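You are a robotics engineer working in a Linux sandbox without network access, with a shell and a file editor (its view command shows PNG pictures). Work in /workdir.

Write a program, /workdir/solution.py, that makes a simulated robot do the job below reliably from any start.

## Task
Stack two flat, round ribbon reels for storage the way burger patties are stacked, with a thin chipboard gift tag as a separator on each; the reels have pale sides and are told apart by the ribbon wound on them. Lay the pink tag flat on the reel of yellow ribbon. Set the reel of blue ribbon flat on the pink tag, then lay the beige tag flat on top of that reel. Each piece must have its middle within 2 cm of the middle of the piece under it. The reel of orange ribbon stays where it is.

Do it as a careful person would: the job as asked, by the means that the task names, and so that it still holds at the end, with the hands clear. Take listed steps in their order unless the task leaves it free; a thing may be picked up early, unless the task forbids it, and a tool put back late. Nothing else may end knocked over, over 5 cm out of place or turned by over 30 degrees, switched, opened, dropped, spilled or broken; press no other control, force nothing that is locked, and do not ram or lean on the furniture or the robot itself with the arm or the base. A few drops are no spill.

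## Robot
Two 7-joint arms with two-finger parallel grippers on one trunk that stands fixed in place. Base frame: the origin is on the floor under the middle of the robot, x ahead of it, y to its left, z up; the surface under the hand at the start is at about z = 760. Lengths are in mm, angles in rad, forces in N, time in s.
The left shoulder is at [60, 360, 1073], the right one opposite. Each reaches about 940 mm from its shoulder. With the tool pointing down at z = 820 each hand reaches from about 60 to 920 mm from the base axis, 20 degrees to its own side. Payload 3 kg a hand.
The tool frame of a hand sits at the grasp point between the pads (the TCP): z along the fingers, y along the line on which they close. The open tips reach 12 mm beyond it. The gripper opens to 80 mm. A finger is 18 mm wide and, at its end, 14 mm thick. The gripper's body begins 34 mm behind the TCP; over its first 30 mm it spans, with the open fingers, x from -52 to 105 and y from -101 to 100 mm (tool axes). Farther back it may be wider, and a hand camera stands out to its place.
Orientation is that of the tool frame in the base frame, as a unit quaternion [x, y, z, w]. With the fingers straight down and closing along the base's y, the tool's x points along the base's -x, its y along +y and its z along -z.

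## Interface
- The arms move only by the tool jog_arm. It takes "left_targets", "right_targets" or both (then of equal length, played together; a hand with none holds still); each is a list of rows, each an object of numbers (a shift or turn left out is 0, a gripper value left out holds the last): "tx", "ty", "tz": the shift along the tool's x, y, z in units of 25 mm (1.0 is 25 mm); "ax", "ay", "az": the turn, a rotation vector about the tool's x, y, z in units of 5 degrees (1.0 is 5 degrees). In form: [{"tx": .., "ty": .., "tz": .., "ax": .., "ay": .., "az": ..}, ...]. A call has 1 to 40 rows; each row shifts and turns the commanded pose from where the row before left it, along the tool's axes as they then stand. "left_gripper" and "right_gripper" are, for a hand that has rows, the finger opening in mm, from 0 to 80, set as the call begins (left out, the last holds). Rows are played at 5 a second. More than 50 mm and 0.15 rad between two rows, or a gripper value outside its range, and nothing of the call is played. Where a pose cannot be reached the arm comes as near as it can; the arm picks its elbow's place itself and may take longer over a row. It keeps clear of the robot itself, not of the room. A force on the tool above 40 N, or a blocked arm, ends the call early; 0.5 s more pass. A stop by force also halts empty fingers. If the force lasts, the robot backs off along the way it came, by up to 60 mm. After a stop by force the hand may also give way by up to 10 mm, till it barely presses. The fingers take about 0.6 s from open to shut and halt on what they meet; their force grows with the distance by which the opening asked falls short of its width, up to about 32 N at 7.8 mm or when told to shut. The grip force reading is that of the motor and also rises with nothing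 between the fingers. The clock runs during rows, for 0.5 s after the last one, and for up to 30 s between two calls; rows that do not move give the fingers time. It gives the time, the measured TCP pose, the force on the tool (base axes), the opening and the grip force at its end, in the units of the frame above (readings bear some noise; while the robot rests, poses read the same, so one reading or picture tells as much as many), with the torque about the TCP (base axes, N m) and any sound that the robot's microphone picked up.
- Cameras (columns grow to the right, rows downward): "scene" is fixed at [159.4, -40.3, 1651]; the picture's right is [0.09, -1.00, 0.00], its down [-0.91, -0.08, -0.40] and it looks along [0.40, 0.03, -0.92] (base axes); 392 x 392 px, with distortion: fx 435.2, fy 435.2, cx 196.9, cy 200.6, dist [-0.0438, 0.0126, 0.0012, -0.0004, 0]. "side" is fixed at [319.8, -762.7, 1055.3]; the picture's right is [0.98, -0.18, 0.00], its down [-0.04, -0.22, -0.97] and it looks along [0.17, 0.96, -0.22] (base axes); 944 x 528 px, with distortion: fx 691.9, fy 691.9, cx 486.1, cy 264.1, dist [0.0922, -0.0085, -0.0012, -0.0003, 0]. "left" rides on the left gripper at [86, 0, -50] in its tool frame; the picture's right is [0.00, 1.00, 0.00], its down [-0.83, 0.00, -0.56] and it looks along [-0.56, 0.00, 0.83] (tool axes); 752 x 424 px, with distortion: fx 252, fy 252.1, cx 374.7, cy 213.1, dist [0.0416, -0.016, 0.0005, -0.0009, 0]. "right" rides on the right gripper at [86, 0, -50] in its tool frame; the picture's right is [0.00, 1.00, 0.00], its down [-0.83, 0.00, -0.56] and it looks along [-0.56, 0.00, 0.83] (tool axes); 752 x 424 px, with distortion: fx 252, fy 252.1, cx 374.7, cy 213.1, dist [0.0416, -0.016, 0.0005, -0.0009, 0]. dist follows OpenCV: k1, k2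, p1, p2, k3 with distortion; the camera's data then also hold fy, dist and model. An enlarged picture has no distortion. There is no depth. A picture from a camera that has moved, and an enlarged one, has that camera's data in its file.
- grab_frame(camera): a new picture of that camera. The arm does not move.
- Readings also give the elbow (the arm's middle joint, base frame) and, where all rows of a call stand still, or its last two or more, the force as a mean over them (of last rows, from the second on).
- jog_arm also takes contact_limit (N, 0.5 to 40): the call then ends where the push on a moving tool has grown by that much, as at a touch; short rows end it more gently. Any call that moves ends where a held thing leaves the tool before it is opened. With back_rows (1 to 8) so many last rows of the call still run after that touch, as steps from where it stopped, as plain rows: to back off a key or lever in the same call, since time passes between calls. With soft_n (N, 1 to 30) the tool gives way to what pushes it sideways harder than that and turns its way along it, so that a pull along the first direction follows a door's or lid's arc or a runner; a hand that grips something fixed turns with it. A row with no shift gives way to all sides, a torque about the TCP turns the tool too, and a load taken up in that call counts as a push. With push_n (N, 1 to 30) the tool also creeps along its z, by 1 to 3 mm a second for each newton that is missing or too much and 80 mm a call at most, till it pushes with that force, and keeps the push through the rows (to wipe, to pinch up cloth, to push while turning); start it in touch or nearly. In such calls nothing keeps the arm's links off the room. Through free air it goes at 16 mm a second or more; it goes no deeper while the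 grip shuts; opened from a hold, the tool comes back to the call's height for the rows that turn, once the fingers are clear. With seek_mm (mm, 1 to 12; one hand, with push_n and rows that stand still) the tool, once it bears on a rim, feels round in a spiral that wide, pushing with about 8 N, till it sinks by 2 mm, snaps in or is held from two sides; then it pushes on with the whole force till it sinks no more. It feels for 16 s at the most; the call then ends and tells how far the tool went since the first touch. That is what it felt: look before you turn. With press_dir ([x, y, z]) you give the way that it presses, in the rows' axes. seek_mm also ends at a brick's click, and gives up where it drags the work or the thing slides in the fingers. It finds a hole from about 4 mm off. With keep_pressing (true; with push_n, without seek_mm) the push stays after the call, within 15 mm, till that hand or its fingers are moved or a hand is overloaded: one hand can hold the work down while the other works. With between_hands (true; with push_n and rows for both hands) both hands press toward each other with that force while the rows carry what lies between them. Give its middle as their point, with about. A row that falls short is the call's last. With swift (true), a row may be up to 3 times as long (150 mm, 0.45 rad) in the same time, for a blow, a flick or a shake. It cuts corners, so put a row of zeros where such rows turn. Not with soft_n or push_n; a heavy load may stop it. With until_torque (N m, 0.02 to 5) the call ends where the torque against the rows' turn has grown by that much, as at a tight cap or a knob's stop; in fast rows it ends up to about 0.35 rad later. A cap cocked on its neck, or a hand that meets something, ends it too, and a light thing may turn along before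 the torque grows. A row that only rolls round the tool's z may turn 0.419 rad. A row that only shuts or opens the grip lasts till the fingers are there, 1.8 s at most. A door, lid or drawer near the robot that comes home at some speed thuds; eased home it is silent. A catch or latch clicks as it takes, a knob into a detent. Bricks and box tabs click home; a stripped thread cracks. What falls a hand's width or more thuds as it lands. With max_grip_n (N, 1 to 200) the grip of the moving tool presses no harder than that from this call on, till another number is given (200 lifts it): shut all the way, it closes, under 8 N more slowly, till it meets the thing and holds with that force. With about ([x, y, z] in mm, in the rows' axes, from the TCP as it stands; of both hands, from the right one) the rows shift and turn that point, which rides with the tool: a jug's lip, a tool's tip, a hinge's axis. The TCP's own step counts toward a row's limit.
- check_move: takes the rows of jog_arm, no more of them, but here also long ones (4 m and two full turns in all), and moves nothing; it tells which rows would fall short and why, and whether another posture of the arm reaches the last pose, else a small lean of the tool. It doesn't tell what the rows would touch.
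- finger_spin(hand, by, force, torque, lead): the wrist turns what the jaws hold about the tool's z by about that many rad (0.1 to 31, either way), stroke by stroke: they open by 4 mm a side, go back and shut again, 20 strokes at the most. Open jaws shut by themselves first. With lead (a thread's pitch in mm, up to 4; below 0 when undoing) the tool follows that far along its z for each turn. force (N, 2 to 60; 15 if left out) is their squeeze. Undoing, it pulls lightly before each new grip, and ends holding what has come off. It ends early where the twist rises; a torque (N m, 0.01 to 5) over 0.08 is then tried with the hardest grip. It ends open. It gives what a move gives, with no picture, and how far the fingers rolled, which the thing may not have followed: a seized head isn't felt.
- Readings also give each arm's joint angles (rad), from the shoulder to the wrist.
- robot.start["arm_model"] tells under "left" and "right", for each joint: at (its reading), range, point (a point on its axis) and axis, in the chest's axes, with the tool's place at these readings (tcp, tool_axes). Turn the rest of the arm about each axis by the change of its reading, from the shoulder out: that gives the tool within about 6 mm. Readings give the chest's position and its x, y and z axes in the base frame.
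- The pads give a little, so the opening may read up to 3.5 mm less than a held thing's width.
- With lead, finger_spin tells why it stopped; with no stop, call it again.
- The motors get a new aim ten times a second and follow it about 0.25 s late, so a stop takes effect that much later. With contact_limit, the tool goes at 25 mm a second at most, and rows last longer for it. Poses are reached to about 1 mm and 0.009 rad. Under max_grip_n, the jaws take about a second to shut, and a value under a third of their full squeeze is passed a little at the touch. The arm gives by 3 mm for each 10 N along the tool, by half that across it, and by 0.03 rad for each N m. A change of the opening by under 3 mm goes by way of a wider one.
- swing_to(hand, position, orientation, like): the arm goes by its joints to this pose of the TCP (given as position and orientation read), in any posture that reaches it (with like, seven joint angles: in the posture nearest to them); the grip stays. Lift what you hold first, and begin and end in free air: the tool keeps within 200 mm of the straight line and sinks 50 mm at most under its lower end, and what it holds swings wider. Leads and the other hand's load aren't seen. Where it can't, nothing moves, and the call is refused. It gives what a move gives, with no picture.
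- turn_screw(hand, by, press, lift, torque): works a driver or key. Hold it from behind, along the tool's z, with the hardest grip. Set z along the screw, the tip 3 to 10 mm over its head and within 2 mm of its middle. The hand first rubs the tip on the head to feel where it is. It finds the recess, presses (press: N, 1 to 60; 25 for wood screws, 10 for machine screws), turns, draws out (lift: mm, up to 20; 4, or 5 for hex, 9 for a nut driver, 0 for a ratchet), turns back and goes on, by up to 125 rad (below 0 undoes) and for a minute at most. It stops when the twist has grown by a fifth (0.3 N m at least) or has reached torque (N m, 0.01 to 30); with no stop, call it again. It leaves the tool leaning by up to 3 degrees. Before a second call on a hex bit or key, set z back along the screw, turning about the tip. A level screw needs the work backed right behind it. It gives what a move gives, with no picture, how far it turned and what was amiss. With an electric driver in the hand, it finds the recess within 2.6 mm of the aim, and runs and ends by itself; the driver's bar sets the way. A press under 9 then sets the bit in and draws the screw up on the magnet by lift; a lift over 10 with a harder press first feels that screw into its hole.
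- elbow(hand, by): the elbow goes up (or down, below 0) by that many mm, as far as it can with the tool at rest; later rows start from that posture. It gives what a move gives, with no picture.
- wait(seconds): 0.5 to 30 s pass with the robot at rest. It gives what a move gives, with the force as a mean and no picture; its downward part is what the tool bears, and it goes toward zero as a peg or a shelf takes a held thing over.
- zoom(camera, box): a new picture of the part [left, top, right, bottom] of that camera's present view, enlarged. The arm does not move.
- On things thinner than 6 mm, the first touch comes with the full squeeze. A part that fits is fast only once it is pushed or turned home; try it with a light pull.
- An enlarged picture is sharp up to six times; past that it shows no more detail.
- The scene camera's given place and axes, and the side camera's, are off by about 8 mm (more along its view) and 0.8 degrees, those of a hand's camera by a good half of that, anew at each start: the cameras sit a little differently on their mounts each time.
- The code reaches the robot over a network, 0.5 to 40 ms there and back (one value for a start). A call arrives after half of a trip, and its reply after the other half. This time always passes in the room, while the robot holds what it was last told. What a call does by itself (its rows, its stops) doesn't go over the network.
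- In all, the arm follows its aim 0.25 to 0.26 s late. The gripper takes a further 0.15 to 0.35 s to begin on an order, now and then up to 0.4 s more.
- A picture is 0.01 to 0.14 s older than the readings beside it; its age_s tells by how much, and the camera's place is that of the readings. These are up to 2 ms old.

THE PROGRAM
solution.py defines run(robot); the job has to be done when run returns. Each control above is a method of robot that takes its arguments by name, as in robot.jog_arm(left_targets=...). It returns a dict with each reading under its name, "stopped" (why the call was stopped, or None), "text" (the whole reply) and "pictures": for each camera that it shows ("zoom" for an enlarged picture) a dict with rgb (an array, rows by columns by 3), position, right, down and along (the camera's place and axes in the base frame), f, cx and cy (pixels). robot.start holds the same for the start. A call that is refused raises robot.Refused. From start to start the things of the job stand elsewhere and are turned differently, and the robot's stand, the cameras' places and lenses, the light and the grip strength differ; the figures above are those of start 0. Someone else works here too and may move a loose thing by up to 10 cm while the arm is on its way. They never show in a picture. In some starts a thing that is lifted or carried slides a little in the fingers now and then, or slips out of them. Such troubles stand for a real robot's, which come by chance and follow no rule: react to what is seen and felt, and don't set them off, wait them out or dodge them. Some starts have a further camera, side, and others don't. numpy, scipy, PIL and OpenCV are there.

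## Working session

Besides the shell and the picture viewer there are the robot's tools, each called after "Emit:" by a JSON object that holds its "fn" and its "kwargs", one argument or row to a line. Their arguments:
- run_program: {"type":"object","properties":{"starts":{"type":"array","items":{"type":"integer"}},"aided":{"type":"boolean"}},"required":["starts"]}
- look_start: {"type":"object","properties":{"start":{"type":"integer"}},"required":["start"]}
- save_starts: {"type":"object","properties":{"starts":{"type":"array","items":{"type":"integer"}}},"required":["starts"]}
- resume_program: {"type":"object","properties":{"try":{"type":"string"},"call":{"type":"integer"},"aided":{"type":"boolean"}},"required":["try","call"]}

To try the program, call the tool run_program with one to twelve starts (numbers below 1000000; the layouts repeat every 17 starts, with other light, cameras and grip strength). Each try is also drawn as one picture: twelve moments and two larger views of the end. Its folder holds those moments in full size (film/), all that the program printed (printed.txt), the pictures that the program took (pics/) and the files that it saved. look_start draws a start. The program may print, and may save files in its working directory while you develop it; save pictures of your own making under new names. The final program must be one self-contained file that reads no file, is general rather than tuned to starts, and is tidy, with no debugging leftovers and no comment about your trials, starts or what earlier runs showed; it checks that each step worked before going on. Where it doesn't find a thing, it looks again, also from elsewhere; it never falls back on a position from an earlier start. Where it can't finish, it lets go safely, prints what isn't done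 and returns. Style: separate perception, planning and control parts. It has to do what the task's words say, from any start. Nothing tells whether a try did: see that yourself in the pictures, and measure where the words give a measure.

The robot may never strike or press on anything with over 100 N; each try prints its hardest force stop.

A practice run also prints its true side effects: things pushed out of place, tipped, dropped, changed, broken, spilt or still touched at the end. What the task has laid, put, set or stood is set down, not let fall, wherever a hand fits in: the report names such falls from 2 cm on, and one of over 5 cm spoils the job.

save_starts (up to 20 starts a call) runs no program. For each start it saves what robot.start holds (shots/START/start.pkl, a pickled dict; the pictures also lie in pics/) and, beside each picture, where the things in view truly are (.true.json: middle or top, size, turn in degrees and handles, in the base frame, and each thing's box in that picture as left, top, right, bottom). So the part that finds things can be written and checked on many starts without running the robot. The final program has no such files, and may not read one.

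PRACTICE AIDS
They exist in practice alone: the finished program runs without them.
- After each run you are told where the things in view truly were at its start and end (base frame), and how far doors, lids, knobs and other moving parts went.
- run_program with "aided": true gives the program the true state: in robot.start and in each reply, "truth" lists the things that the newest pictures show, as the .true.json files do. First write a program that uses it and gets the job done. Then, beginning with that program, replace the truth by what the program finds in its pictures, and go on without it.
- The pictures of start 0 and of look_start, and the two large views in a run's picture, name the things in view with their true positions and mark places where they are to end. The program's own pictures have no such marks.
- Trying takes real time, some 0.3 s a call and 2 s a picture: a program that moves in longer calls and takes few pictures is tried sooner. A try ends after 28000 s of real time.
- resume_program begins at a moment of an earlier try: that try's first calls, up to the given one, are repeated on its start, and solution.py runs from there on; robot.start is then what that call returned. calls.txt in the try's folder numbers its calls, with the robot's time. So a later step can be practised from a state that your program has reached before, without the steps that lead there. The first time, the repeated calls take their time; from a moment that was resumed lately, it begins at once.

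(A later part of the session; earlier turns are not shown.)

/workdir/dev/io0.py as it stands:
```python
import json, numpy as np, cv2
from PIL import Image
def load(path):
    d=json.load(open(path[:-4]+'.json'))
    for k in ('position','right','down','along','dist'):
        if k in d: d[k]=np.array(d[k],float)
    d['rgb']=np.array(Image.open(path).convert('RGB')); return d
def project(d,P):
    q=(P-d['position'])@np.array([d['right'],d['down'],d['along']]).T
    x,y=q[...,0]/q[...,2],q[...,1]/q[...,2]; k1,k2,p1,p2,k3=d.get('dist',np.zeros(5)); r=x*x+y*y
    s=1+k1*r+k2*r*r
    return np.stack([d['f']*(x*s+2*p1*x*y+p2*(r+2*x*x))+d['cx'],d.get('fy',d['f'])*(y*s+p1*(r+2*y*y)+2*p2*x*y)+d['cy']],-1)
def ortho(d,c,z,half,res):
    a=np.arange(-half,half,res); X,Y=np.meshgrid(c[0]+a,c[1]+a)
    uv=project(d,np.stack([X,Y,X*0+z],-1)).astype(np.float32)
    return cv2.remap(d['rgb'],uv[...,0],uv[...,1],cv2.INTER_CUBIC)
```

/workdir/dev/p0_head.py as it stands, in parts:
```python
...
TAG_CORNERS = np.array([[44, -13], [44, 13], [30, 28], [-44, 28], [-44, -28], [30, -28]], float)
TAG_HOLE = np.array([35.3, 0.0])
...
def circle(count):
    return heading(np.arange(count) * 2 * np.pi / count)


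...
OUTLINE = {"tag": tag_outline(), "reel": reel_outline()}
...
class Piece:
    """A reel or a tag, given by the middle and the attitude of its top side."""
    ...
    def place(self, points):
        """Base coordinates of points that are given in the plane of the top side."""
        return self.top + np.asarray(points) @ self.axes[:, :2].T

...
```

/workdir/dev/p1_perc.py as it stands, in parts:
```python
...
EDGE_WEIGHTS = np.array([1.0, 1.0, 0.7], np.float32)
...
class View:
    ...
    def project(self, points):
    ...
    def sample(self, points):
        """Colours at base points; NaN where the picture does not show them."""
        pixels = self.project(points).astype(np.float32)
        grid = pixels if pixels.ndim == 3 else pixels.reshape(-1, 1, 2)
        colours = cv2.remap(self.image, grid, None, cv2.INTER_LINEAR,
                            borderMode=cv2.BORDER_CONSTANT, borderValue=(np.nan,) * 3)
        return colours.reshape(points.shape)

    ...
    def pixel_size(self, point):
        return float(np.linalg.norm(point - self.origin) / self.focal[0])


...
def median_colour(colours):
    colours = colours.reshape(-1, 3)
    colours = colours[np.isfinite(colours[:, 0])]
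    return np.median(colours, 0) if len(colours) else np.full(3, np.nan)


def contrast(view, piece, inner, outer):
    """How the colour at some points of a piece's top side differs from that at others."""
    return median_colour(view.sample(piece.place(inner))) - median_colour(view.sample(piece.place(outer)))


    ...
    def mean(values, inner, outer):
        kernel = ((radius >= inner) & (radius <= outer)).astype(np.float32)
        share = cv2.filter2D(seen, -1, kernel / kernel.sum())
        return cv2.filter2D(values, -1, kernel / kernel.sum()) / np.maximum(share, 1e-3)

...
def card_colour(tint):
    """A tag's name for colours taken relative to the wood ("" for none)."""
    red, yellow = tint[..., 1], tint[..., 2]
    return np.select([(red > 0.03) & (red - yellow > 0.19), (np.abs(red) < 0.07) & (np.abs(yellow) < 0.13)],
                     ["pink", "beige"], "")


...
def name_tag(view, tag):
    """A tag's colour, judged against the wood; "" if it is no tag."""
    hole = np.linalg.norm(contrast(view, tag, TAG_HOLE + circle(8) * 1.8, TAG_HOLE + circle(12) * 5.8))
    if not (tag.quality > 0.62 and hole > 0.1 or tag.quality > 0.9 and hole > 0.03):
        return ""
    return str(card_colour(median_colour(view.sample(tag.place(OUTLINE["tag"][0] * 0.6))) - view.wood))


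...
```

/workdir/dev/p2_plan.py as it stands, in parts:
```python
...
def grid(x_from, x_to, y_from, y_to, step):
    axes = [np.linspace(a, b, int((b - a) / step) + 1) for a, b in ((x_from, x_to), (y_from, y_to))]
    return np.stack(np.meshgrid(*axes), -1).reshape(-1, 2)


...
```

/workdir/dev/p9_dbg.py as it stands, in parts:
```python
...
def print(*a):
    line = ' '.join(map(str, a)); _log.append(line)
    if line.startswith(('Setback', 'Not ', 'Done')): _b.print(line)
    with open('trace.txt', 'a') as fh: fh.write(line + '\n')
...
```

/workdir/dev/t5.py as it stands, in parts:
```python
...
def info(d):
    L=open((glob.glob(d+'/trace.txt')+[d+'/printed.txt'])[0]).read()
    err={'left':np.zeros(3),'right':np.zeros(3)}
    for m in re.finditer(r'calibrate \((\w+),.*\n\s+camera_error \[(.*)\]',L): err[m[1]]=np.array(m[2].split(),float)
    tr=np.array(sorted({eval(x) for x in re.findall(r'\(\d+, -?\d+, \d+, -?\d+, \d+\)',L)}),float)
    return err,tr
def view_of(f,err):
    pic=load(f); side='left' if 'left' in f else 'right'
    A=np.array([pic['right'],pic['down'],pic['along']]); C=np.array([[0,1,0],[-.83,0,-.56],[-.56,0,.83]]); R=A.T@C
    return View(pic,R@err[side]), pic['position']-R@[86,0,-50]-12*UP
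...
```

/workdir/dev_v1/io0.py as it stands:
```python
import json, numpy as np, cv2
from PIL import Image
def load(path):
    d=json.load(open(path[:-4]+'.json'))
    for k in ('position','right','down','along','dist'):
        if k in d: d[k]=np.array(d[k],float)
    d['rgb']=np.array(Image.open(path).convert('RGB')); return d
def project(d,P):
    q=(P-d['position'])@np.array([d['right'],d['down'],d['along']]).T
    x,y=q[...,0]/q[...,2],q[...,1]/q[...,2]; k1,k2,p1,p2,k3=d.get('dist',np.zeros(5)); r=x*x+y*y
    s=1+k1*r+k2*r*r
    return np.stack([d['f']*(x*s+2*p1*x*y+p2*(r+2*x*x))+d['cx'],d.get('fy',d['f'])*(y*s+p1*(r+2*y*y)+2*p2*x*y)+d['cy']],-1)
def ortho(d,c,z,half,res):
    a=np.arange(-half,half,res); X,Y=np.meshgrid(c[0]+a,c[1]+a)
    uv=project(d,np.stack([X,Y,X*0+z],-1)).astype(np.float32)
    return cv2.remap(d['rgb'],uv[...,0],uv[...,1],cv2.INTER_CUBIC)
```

```bash
cd /workdir; cat /tmp/bash_jobs.1000/2c4640a95602/stdout; cat > dev/t6.py <<'E'
import sys; sys.path.insert(0,'dev')
from t5 import *
res=pickle.load(open('dev/tagset.pkl','rb'))
def plain_quality(view,piece,window):
    outline, normals, edges = OUTLINE[piece.kind]
    pixel = view.pixel_size(piece.top); step = 0.3 * pixel
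    count = int(window / step) + 2
    offsets = np.arange(-count, count + 1) * step
    across = outline[:, None] + offsets[None, :, None] * normals[:, None]
    tangents = (normals @ [[0, 1], [-1, 0]])[:, None]
    profiles = np.mean([view.sample(piece.place(across + slide * tangents)) for slide in (-1.4, -0.7, 0.0, 0.7, 1.4)], 0)
    seen = np.isfinite(profiles).all((1, 2))
    slopes = ndimage.gaussian_filter1d(np.nan_to_num(profiles) * EDGE_WEIGHTS, 2.0, 1, order=1, mode="nearest")
    strength = np.linalg.norm(slopes, axis=-1)
    off=offsets[np.argmax(strength[:,1:-1],1)+1]
    agree=np.where(seen,abs(off)<max(0.9,0.9*pixel),0.3)
    return float(np.mean([agree[edges == edge].mean() for edge in np.unique(edges)]))
FACE=grid(-39,27,-22,22,5.5)
rows=[]; last=None
for f,err,d,ok,tips in res:
    if f!=last: v,_=view_of(f,err); last=f
    p=Piece(**d); px=v.pixel_size(p.top)
    col=str(card_colour(median_colour(v.sample(p.place(OUTLINE["tag"][0] * 0.6))) - v.wood))
    if not col: continue
    c=median_colour(v.sample(p.place(TAG_HOLE+circle(8)*1.5)))
    ring=v.sample(p.place(TAG_HOLE+circle(8)*5.8))
    hole=np.linalg.norm(contrast(v,p,TAG_HOLE+circle(8)*1.8,TAG_HOLE+circle(12)*5.8))
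    hmin=np.sort(np.nan_to_num(np.linalg.norm(ring-c,axis=1)))[1]
    face=v.sample(p.place(FACE)); m=median_colour(face); good=np.isfinite(face[:,0])
    A=np.c_[np.ones(len(FACE)),FACE][good]; r=face[good]-A@np.linalg.lstsq(A,face[good],rcond=None)[0]
    rough=np.percentile(np.linalg.norm(r,axis=1),90)
    rows.append((f,ok,col,name_tag(v,p),px,p.quality,plain_quality(v,p,max(4,4*px)),hole,hmin,rough,tips[2],p.top,p.yaw,p.tilt))
pickle.dump(rows,open('dev/tagfeat.pkl','wb'))
E
time python3 dev/t6.py; python3 - <<'E'
import pickle,numpy as np
R=pickle.load(open('/workdir/dev/tagfeat.pkl','rb'))
import matplotlib
E
python3 - <<'E'
import pickle,numpy as np
np.set_printoptions(precision=2,suppress=True,linewidth=200)
R=pickle.load(open('/workdir/dev/tagfeat.pkl','rb'))
for col in ('pink','beige'):
  for ok in (True,False):
    for named in (True,False):
        a=np.array([r[4:10] for r in R if r[1]==ok and r[2]==col and bool(r[3])==named])
        if len(a)==0: continue
        print(col,'true' if ok else 'false','named' if named else 'unnamed',len(a))
        for n,c in zip('px q plain hole hmin rough'.split(),a.T): print('    %6s'%n,np.nanpercentile(c,[0,1,5,25,50,75,95,99,100]))
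E
```

```text
325
3563 427
pink true named 186
        px [0.36 0.41 0.47 0.58 0.64 1.22 1.99 2.12 2.13]
         q [0.66 0.67 0.74 0.87 0.98 1.   1.   1.   1.  ]
     plain [0.53 0.57 0.65 0.8  0.95 1.   1.   1.   1.  ]
      hole [0.11 0.16 0.22 0.35 0.56 0.74 1.01 1.33 1.52]
      hmin [0.06 0.15 0.2  0.37 0.56 0.73 0.96 1.34 1.53]
     rough [0.01 0.01 0.01 0.01 0.04 0.11 0.21 0.63 0.98]
pink true unnamed 24
        px [0.42 0.42 0.43 0.54 0.61 0.95 1.79 2.06 2.14]
         q [0.56 0.56 0.57 0.61 0.67 0.73 0.83 0.85 0.85]
     plain [0.41 0.41 0.42 0.49 0.55 0.57 0.64 0.67 0.68]
      hole [0.   0.   0.01 0.02 0.04 0.09 0.53 0.67 0.7 ]
      hmin [0.   0.   0.01 0.02 0.04 0.07 0.56 0.74 0.78]
     rough [0.01 0.01 0.01 0.03 0.09 0.16 0.33 0.47 0.51]
pink false named 29
        px [0.46 0.47 0.51 0.81 0.93 1.07 1.68 1.88 1.96]
         q [0.62 0.63 0.64 0.69 0.75 0.81 0.87 0.88 0.88]
     plain [0.38 0.39 0.44 0.59 0.65 0.72 0.78 0.81 0.83]
      hole [0.11 0.11 0.12 0.19 0.28 0.32 0.63 0.68 0.69]
      hmin [0.02 0.03 0.06 0.19 0.31 0.36 0.73 0.86 0.9 ]
     rough [0.01 0.01 0.01 0.02 0.08 0.16 0.49 0.75 0.83]
pink false unnamed 243
        px [0.35 0.38 0.43 0.52 0.65 0.85 1.02 1.49 1.88]
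         q [0.55 0.56 0.56 0.6  0.65 0.69 0.76 0.81 0.84]
     plain [0.26 0.3  0.37 0.45 0.5  0.56 0.66 0.7  0.72]
      hole [0.   0.   0.   0.01 0.01 0.03 0.08 0.22 0.55]
      hmin [0.   0.   0.   0.01 0.01 0.03 0.09 0.15 0.23]
     rough [0.01 0.01 0.01 0.06 0.12 0.16 0.5  0.87 0.96]
beige true named 172
        px [0.39 0.44 0.49 0.62 0.93 1.55 2.26 2.46 2.78]
         q [0.64 0.64 0.77 0.9  1.   1.   1.   1.   1.  ]
     plain [0.49 0.53 0.69 0.86 0.96 1.   1.   1.   1.  ]
      hole [0.15 0.17 0.25 0.39 0.51 0.72 1.05 1.25 1.59]
      hmin [0.04 0.09 0.25 0.4  0.54 0.72 1.04 1.34 1.79]
     rough [0.01 0.01 0.01 0.02 0.02 0.06 0.24 0.8  0.87]
beige true unnamed 42
        px [0.43 0.43 0.44 0.61 0.79 1.03 1.74 2.09 2.1 ]
         q [0.56 0.56 0.56 0.62 0.65 0.68 0.76 0.78 0.78]
     plain [0.34 0.35 0.39 0.47 0.55 0.59 0.68 0.71 0.72]
      hole [0.   0.   0.   0.01 0.02 0.04 0.16 0.27 0.32]
      hmin [0.   0.   0.   0.01 0.02 0.06 0.16 0.34 0.44]
     rough [0.03 0.03 0.05 0.19 0.28 0.47 0.64 0.75 0.8 ]
beige false named 62
        px [0.31 0.37 0.44 0.54 0.77 1.37 2.02 2.22 2.27]
         q [0.62 0.62 0.62 0.64 0.68 0.71 0.8  0.83 0.85]
     plain [0.36 0.37 0.39 0.48 0.51 0.62 0.72 0.79 0.8 ]
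      hole [0.1  0.1  0.11 0.13 0.19 0.31 0.51 0.64 0.7 ]
      hmin [0.02 0.02 0.03 0.1  0.21 0.3  0.53 0.6  0.61]
     rough [0.01 0.02 0.02 0.06 0.14 0.31 0.64 0.65 0.65]
beige false unnamed 1910
        px [0.24 0.35 0.44 0.62 0.81 0.99 1.64 2.1  2.97]
         q [0.55 0.55 0.56 0.59 0.63 0.67 0.74 0.78 0.84]
     plain [0.21 0.3  0.36 0.44 0.49 0.54 0.62 0.68 0.75]
      hole [0.   0.   0.   0.01 0.01 0.02 0.07 0.2  0.61]
      hmin [0.   0.   0.   0.01 0.01 0.02 0.08 0.26 0.56]
     rough [0.01 0.02 0.02 0.04 0.06 0.15 0.51 0.65 0.93]
real	0m41.979s
user	0m41.532s
sys	0m0.320s
Traceback (most recent call last):
  File "<stdin>", line 3, in <module>
ModuleNotFoundError: No module named 'matplotlib'
```

```bash
cd /workdir; cat > dev/t7.py <<'E'
import sys; sys.path.insert(0,'dev')
from t5 import *
from PIL import Image, ImageDraw
R=pickle.load(open('dev/tagfeat.pkl','rb'))
res={(r[0],tuple(r[2]['top'])):r for r in pickle.load(open('dev/tagset.pkl','rb'))}
def tile(r):
    f,err,d,ok,tips=res[(r[0],tuple(r[11]))]; v,_=view_of(f,err); p=Piece(**d)
    uv=v.project(p.place(TAG_CORNERS)); c=uv.mean(0); h=max(np.abs(uv-c).max()*1.4,30)
    im=Image.open(f).convert('RGB').crop((int(c[0]-h),int(c[1]-h),int(c[0]-h)+int(2*h),int(c[1]-h)+int(2*h))).resize((150,150),Image.BICUBIC)
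    D=ImageDraw.Draw(im)
    for q in (uv-np.floor(c-h))*150/int(2*h): D.ellipse([*(q-1.5),*(q+1.5)],fill=(255,0,0))
    D.text((1,1),'%s q%.2f p%.2f\nh%.2f r%.2f z%.0f'%(r[2][0],r[5],r[6],r[8],r[9],r[11][2]),fill=(0,0,255) ); return im
F=sorted([r for r in R if r[3] and not r[1]],key=lambda r:-r[6])[:40]
T=sorted([r for r in R if r[3] and r[1]],key=lambda r:r[6])[:100:2][:40]
W=Image.new('RGB',(1500,1210))
for i,r in enumerate(F+T): W.paste(tile(r),((i%10)*150,(i//10)*150+(10 if i>=40 else 0)))
W.save('m1.png')
E
python3 dev/t7.py
```

```text
(no output)
```

View /workdir/m1.png

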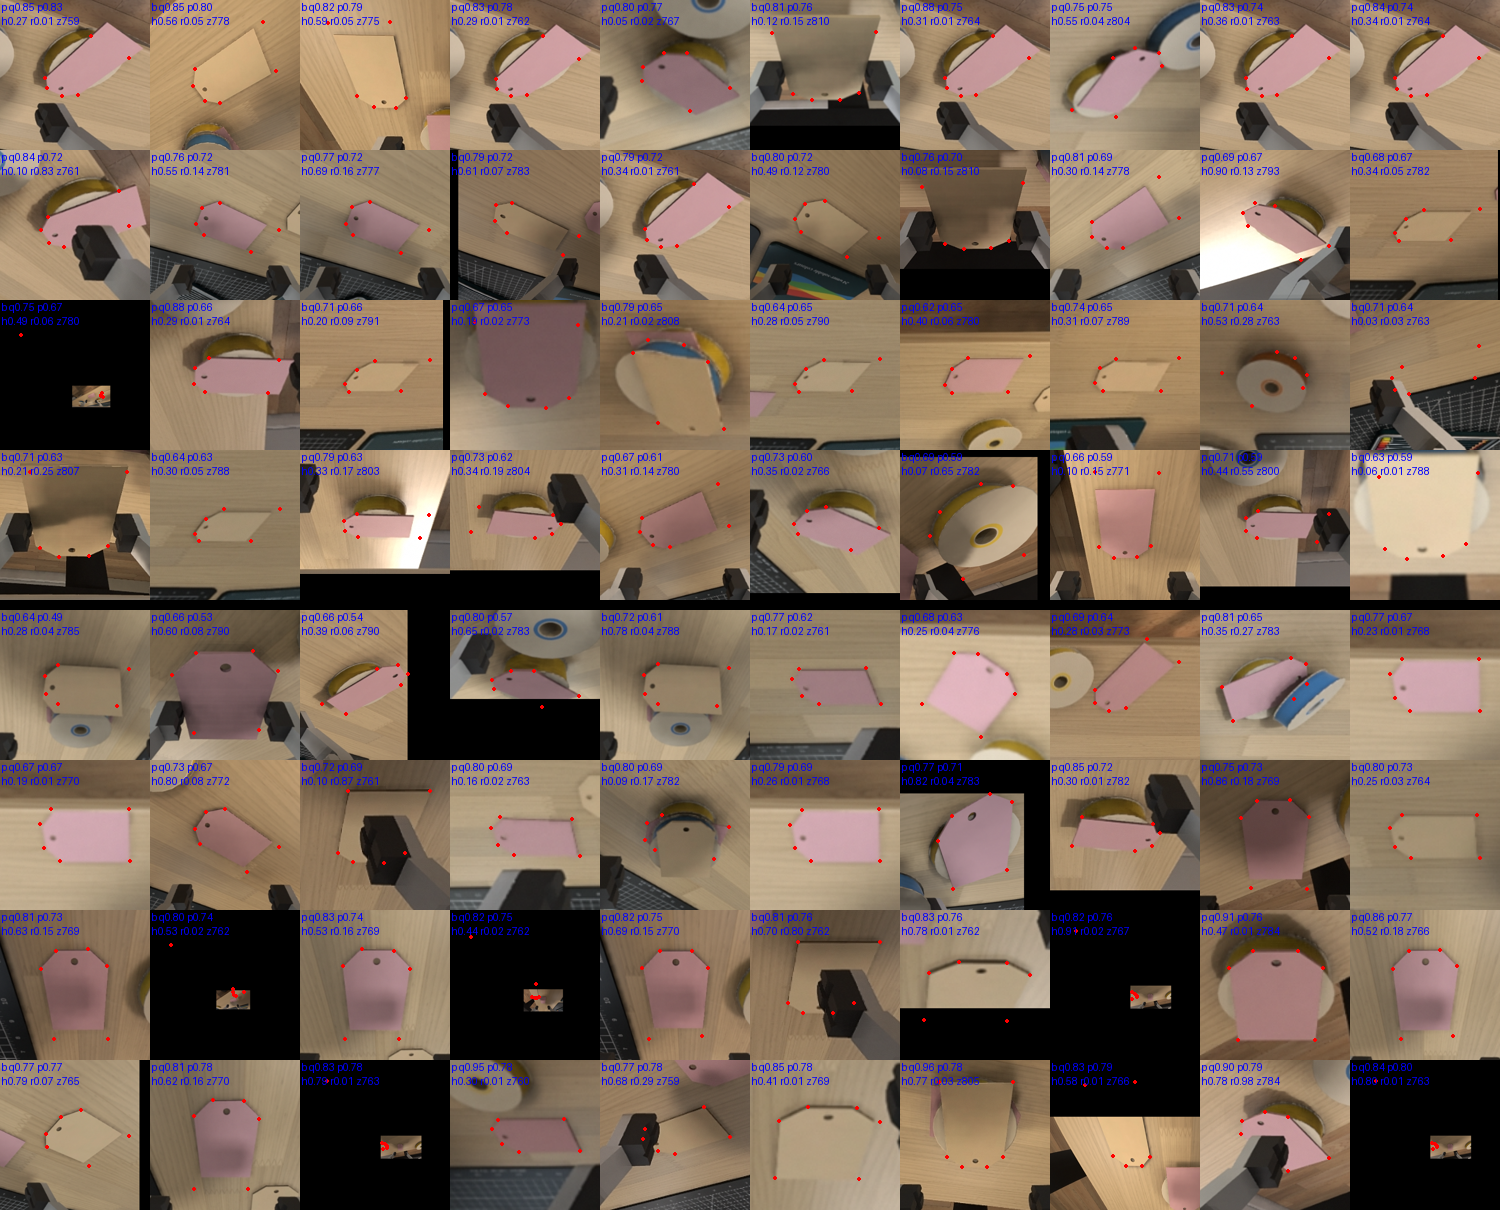

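```bash
cd /workdir; python3 - <<'E'
import sys; sys.path.insert(0,'dev')
from t5 import *
R=pickle.load(open('dev/tagfeat.pkl','rb'))
I={}
for r in R:
    d=r[0].split('/pics')[0]
    if d not in I: I[d]=info(d)[1]
tags={d:t[np.isin(t[:,2],[761,780,781,803,804])|(t[:,4]>10)|((t[:,2]>783)&(t[:,2]<791))] for d,t in I.items()}
n=0
for r in sorted(R,key=lambda r:-r[6]):
    t=tags[r[0].split('/pics')[0]]; dist=np.linalg.norm(t[:,:2]-r[11][:2],axis=1).min()
    if dist>35 and r[6]>0.55 and r[8]>0.05 and not r[1]:
        print(r[0][5:],r[2],'d%.0f px%.2f q%.2f plain%.2f hmin%.2f rough%.2f tipsz%.0f'%(dist,r[4],r[5],r[6],r[8],r[9],r[10]),r[11].round()); n+=1
        if n>30: break
print()
for r in R:
    if r[1] and r[2]=='beige' and r[6]>0.8 and (r[9]>0.15 or r[8]<0.12): print(r[0][5:],r[2],'px%.2f q%.2f plain%.2f hmin%.2f rough%.2f tipsz%.0f'%(r[4],r[5],r[6],r[8],r[9],r[10]),r[11].round())
E
grep -h -B1 "held {" runs/00[5-7]*/printed.txt runs/007*/trace.txt | grep -v "^--" | cut -c1-140 | paste - - | sed -E 's/ +/ /g' | cut -c1-190
```

```text
006_start2/pics/032_right.png beige d162 px1.50 q0.73 plain0.71 hmin0.14 rough0.32 tipsz990 [ 659. -201.  806.]
006_start2/pics/059_right.png beige d161 px1.49 q0.78 plain0.69 hmin0.13 rough0.29 tipsz990 [ 658. -200.  807.]
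006_start2/pics/002_right.png beige d36 px2.27 q0.68 plain0.67 hmin0.34 rough0.05 tipsz990 [621. 194. 782.]
006_start2/pics/059_right.png beige d51 px2.20 q0.71 plain0.66 hmin0.20 rough0.09 tipsz990 [612. 182. 791.]
008_start3/pics/135_left.png pink d71 px0.69 q0.70 plain0.66 hmin0.07 rough0.17 tipsz787 [506. -52. 766.]
007_start13/pics/029_right.png beige d38 px2.02 q0.64 plain0.65 hmin0.28 rough0.05 tipsz991 [595. 134. 790.]
008_start3/pics/254_right.png beige d263 px1.27 q0.64 plain0.64 hmin0.08 rough0.34 tipsz931 [ 660. -311.  783.]
006_start14/pics/062_right.png beige d270 px1.57 q0.71 plain0.64 hmin0.53 rough0.28 tipsz991 [ 617. -380.  763.]
006_start14/pics/002_right.png beige d258 px1.49 q0.72 plain0.64 hmin0.10 rough0.32 tipsz991 [ 612. -369.  779.]
005_start1/pics/047_right.png pink d46 px1.02 q0.79 plain0.63 hmin0.33 rough0.17 tipsz842 [554. -24. 803.]
005_start1/pics/137_right.png beige d360 px1.66 q0.65 plain0.62 hmin0.16 rough0.35 tipsz989 [ 667. -325.  763.]
006_start14/pics/116_right.png beige d262 px1.55 q0.65 plain0.62 hmin0.38 rough0.26 tipsz990 [ 623. -367.  766.]
006_start4/pics/008_left.png beige d134 px0.95 q0.68 plain0.62 hmin0.06 rough0.48 tipsz824 [608. -94. 805.]
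006_start2/pics/116_right.png beige d150 px0.99 q0.71 plain0.62 hmin0.10 rough0.10 tipsz865 [ 579. -258.  806.]
007_start8/pics/045_right.png pink d49 px0.94 q0.73 plain0.62 hmin0.34 rough0.19 tipsz839 [554. -80. 804.]
006_start14/pics/097_right.png beige d263 px1.56 q0.68 plain0.60 hmin0.42 rough0.28 tipsz990 [ 623. -369.  764.]
005_start1/pics/034_left.png beige d127 px1.23 q0.66 plain0.59 hmin0.13 rough0.05 tipsz845 [735.  82. 760.]
008_start3/pics/197_right.png beige d276 px1.64 q0.65 plain0.59 hmin0.22 rough0.27 tipsz990 [ 669. -326.  763.]
006_start14/pics/127_right.png beige d237 px0.66 q0.68 plain0.59 hmin0.06 rough0.57 tipsz788 [ 584. -363.  782.]
005_start1/pics/045_right.png beige d199 px0.50 q0.78 plain0.58 hmin0.24 rough0.14 tipsz843 [ 573. -179.  811.]
007_start8/pics/042_right.png beige d331 px0.77 q0.67 plain0.58 hmin0.10 rough0.66 tipsz839 [ 610. -357.  784.]
006_start2/pics/099_right.png beige d150 px0.31 q0.69 plain0.58 hmin0.06 rough0.60 tipsz786 [ 657. -178.  807.]
007_start13/pics/004_right.png beige d36 px2.02 q0.69 plain0.58 hmin0.35 rough0.07 tipsz990 [596. 136. 789.]
008_start3/pics/618_right.png beige d263 px1.27 q0.72 plain0.57 hmin0.05 rough0.31 tipsz930 [ 660. -311.  783.]
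007_start3/pics/002_right.png beige d150 px1.64 q0.64 plain0.57 hmin0.15 rough0.32 tipsz990 [ 653. -130.  764.]
008_start3/pics/002_right.png beige d116 px1.43 q0.70 plain0.57 hmin0.21 rough0.20 tipsz991 [ 621. -141.  805.]
006_start2/pics/134_right.png beige d264 px1.46 q0.67 plain0.57 hmin0.06 rough0.22 tipsz990 [ 632. -359.  811.]
005_start1/pics/117_right.png beige d351 px1.60 q0.57 plain0.56 hmin0.08 rough0.24 tipsz990 [ 659. -318.  777.]
005_start1/pics/117_right.png beige d338 px1.44 q0.73 plain0.56 hmin0.14 rough0.20 tipsz990 [ 634. -311.  808.]
006_start14/pics/125_right.png beige d232 px0.68 q0.74 plain0.56 hmin0.05 rough0.22 tipsz842 [ 576. -361.  810.]
006_start14/pics/116_right.png beige d258 px1.49 q0.69 plain0.56 hmin0.12 rough0.31 tipsz990 [ 612. -370.  779.]

007_start13/pics/043_right.png beige px0.91 q0.88 plain0.85 hmin0.79 rough0.64 tipsz824 [617. 168. 762.]
007_start8/pics/078_left.png beige px0.59 q0.97 plain0.97 hmin0.85 rough0.17 tipsz830 [458. 392. 763.]
007_start8/pics/081_left.png beige px0.46 q0.97 plain0.97 hmin1.38 rough0.21 tipsz784 [458. 392. 762.]
006_start2/pics/122_left.png beige px0.50 q1.00 plain1.00 hmin1.04 rough0.20 tipsz787 [637. 226. 762.]
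006_start4/pics/077_left.png beige px1.13 q0.86 plain0.82 hmin1.12 rough0.63 tipsz863 [619. 184. 761.]
 find (yellow) -> <yellow [561.5 21.8 779.5] y-0 t0.1 q0.93>	 held {<pink [608.6 106.3 789.2] y-0 t0.3 q0.97>}
 find (pink) -> <pink [561.7 22.3 783.6] y0 t0.0 q0.92>	 held {<blue [579.8 -72.1 811.7] y-0 t0.5 q0.92>}
 find (blue) -> <blue [562.7 22.4 801.8] y-0 t0.0 q0.89>	 held {<beige [618.7 100.1 812.5] y352 t0.8 q0.87>}
 find (blue) -> <blue [563. 22.1 801.6] y0 t0.1 q0.88>	 held {<beige [605. 107.6 812.6] y1 t1.3 q0.90>}
 find (yellow) -> <yellow [506.2 -87.5 779.2] y0 t0.1 q0.92>	 held {<pink [589.3 -33.7 790.1] y330 t0.7 q0.96>}
 find (pink) -> <pink [506.3 -88.4 784.1] y330 t0.1 q0.86>	 held {<blue [ 543.7 -177.4 810.8] y-0 t0.7 q1.00>}
 find (blue) -> <blue [507.9 -89.3 801.2] y0 t0.1 q0.92>	 held {<beige [572.7 -15.6 810.1] y346 t1.2 q0.92>}
 t43.5 r n10 [659.3 -96.9 787.9] y130 w55.1 f13.7 TRUE [(665, -420, 769, -90, 0), (660, -97, 789, -50, 0)]	 held {<pink [660.8 -97.1 790.2] y309 t0.6 q0.97>}
 t93.2 r n14 [ 599.9 -279.2 802.5] y-49 w75.4 f20.3 TRUE [(600, -279, 810, -136, 1)]	 held {<blue [ 600.3 -278.2 821.5] y0 t1.1 q0.85>}
 t45.3 l n18 [524.6 -82.5 786.8] y-10 w55.3 f12.6 TRUE [(526, -83, 788, -10, 0)]	 held {<pink [524.9 -82. 789.7] y350 t0.3 q0.93>}
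 t203.5 r n14 [ 495.1 -249.7 802.7] y-11 w74.9 f18.3 TRUE [(496, -250, 809, 26, 0)]	 held {<blue [ 494.7 -248.7 821.2] y-0 t0.7 q0.90>}
 t239.4 l n20 [514.1 -72. 809.8] y-0 w55.5 f12.4 TRUE [(515, -72, 810, 0, 0)]	 held {<beige [514.4 -71.2 812.1] y-0 t0.6 q0.87>}
 t135.8 r n4 [536.5 -29.2 786.8] y140 w54.9 f15.0 TRUE [(536, -29, 787, -40, 0)]	 held {<pink [536.8 -30.5 789.2] y319 t1.0 q0.99>,<beige [ 524.2 -117.6 787. ] y0 t2.4 q0.65>}
 t178.4 r n5 [ 601.1 -171.7 802.4] y30 w74.8 f18.4 TRUE [(602, -171, 810, -98, 0)]	 held {<blue [ 600.8 -172.3 820.9] y-0 t0.6 q0.88>}
 t246.7 l n10 [575.3 -44.5 809.5] y-7 w55.2 f14.8 TRUE [(665, -370, 769, -90, 0), (576, -44, 810, -7, 0)]	 held {<beige [574.7 -45. 812.4] y353 t0.2 q0.94>}
 t44.9 l n3 [603.1 47. 786. ] y-90 w55.0 f14.0 TRUE [(603, 47, 787, -90, 0)]	 held {<pink [602.6 46.5 788.9] y270 t0.3 q0.99>}
 t85.9 l n8 [694.8 3.6 804.1] y-33 w74.9 f17.9 TRUE [(695, 4, 810, 4, 1)]	 held {<blue [694.4 2.1 821.2] y-0 t0.5 q0.96>}
 t150.2 l n18 [630. 171.6 808.9] y-170 w54.9 f13.2 TRUE [(630, 172, 809, -171, 0)]	 held {<beige [629.3 170.8 811.9] y189 t0.7 q0.94>}
 t49.4 l n22 [507.4 54.5 789.1] y-190 w55.0 f12.2 TRUE [(507, 54, 790, 170, 0)]	 held {<pink [508.4 52.4 792.2] y170 t0.8 q0.95>}
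 t118.6 r n10 [669.1 -98.6 787.1] y127 w55.1 f13.4 TRUE [(670, -100, 788, -53, 0), (665, -420, 769, -90, 0)]	 held {<pink [670.9 -98.8 789.9] y306 t0.4 q0.98>}
 t167.7 r n14 [ 601.1 -281.1 802.9] y-49 w75.7 f19.6 TRUE [(601, -282, 809, -137, 0)]	 held {<blue [ 601.7 -280.9 820.9] y-0 t0.5 q0.85>}
 t306.5 r n6 [604.5 -95.9 809.8] y49 w55.1 f14.2 TRUE [(665, -420, 769, -90, 0), (604, -97, 811, -132, 0)]	 held {<beige [604.5 -96.2 812.9] y228 t0.7 q0.96>}
 t51.9 l n16 [556.1 79.9 786.5] y-160 w54.9 f14.6 TRUE [(556, 80, 788, -160, 1)]	 held {<pink [557.7 78.7 788.8] y200 t0.7 q0.99>,<beige [537.4 161.6 789.3] y268 t2.1 q0.73>}
 t105.2 r n10 [660.8 -74.8 803.1] y-12 w75.6 f18.4 TRUE [(660, -75, 809, 167, 0)]	 held {<blue [660. -73.5 820.9] y0 t0.1 q0.91>}
 t145.8 l n20 [582.8 103.5 810. ] y-180 w55.3 f14.8 TRUE [(582, 103, 811, -180, 0)]	 held {<beige [583.1 102.1 812. ] y180 t1.0 q0.96>}
 t49.6 r n6 [695.8 -40.7 786.7] y70 w55.3 f12.6 TRUE [(695, -42, 787, -110, 1)]	 held {<pink [695.2 -41.5 788.8] y250 t0.7 q0.87>,<beige [619.6 -52.4 785. ] y318 t9.4 q0.66>}
 t96.1 r n10 [ 628.7 -141. 803.5] y-17 w75.3 f19.3 TRUE [(628, -141, 810, -108, 1)]	 held {<blue [ 627.1 -139.7 821.4] y0 t1.2 q0.79>}
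 t152.7 l n20 [657. 36.9 810.2] y-1 w55.4 f12.1 TRUE [(658, 37, 811, -1, 0)]	 held {<beige [658.2 37.8 812.6] y-1 t0.7 q0.86>}
 t52.5 l n22 [505.2 53.9 786.8] y-190 w55.2 f12.1 TRUE [(506, 54, 788, 170, 0)]	 held {<pink [507.1 52. 789.7] y170 t0.9 q0.94>}
 t106.8 r n8 [ 578.6 -120.4 803.8] y-4 w70.0 f17.5 TRUE [(580, -121, 810, -25, 0)]	 held {<blue [ 579.6 -121.9 821.5] y0 t0.7 q0.83>}
 t146.8 l n20 [488.3 47.9 808.2] y-180 w55.2 f12.5 TRUE [(487, 48, 809, 180, 0)]	 held {<beige [488.1 46.1 811.4] y180 t1.2 q0.95>}
```

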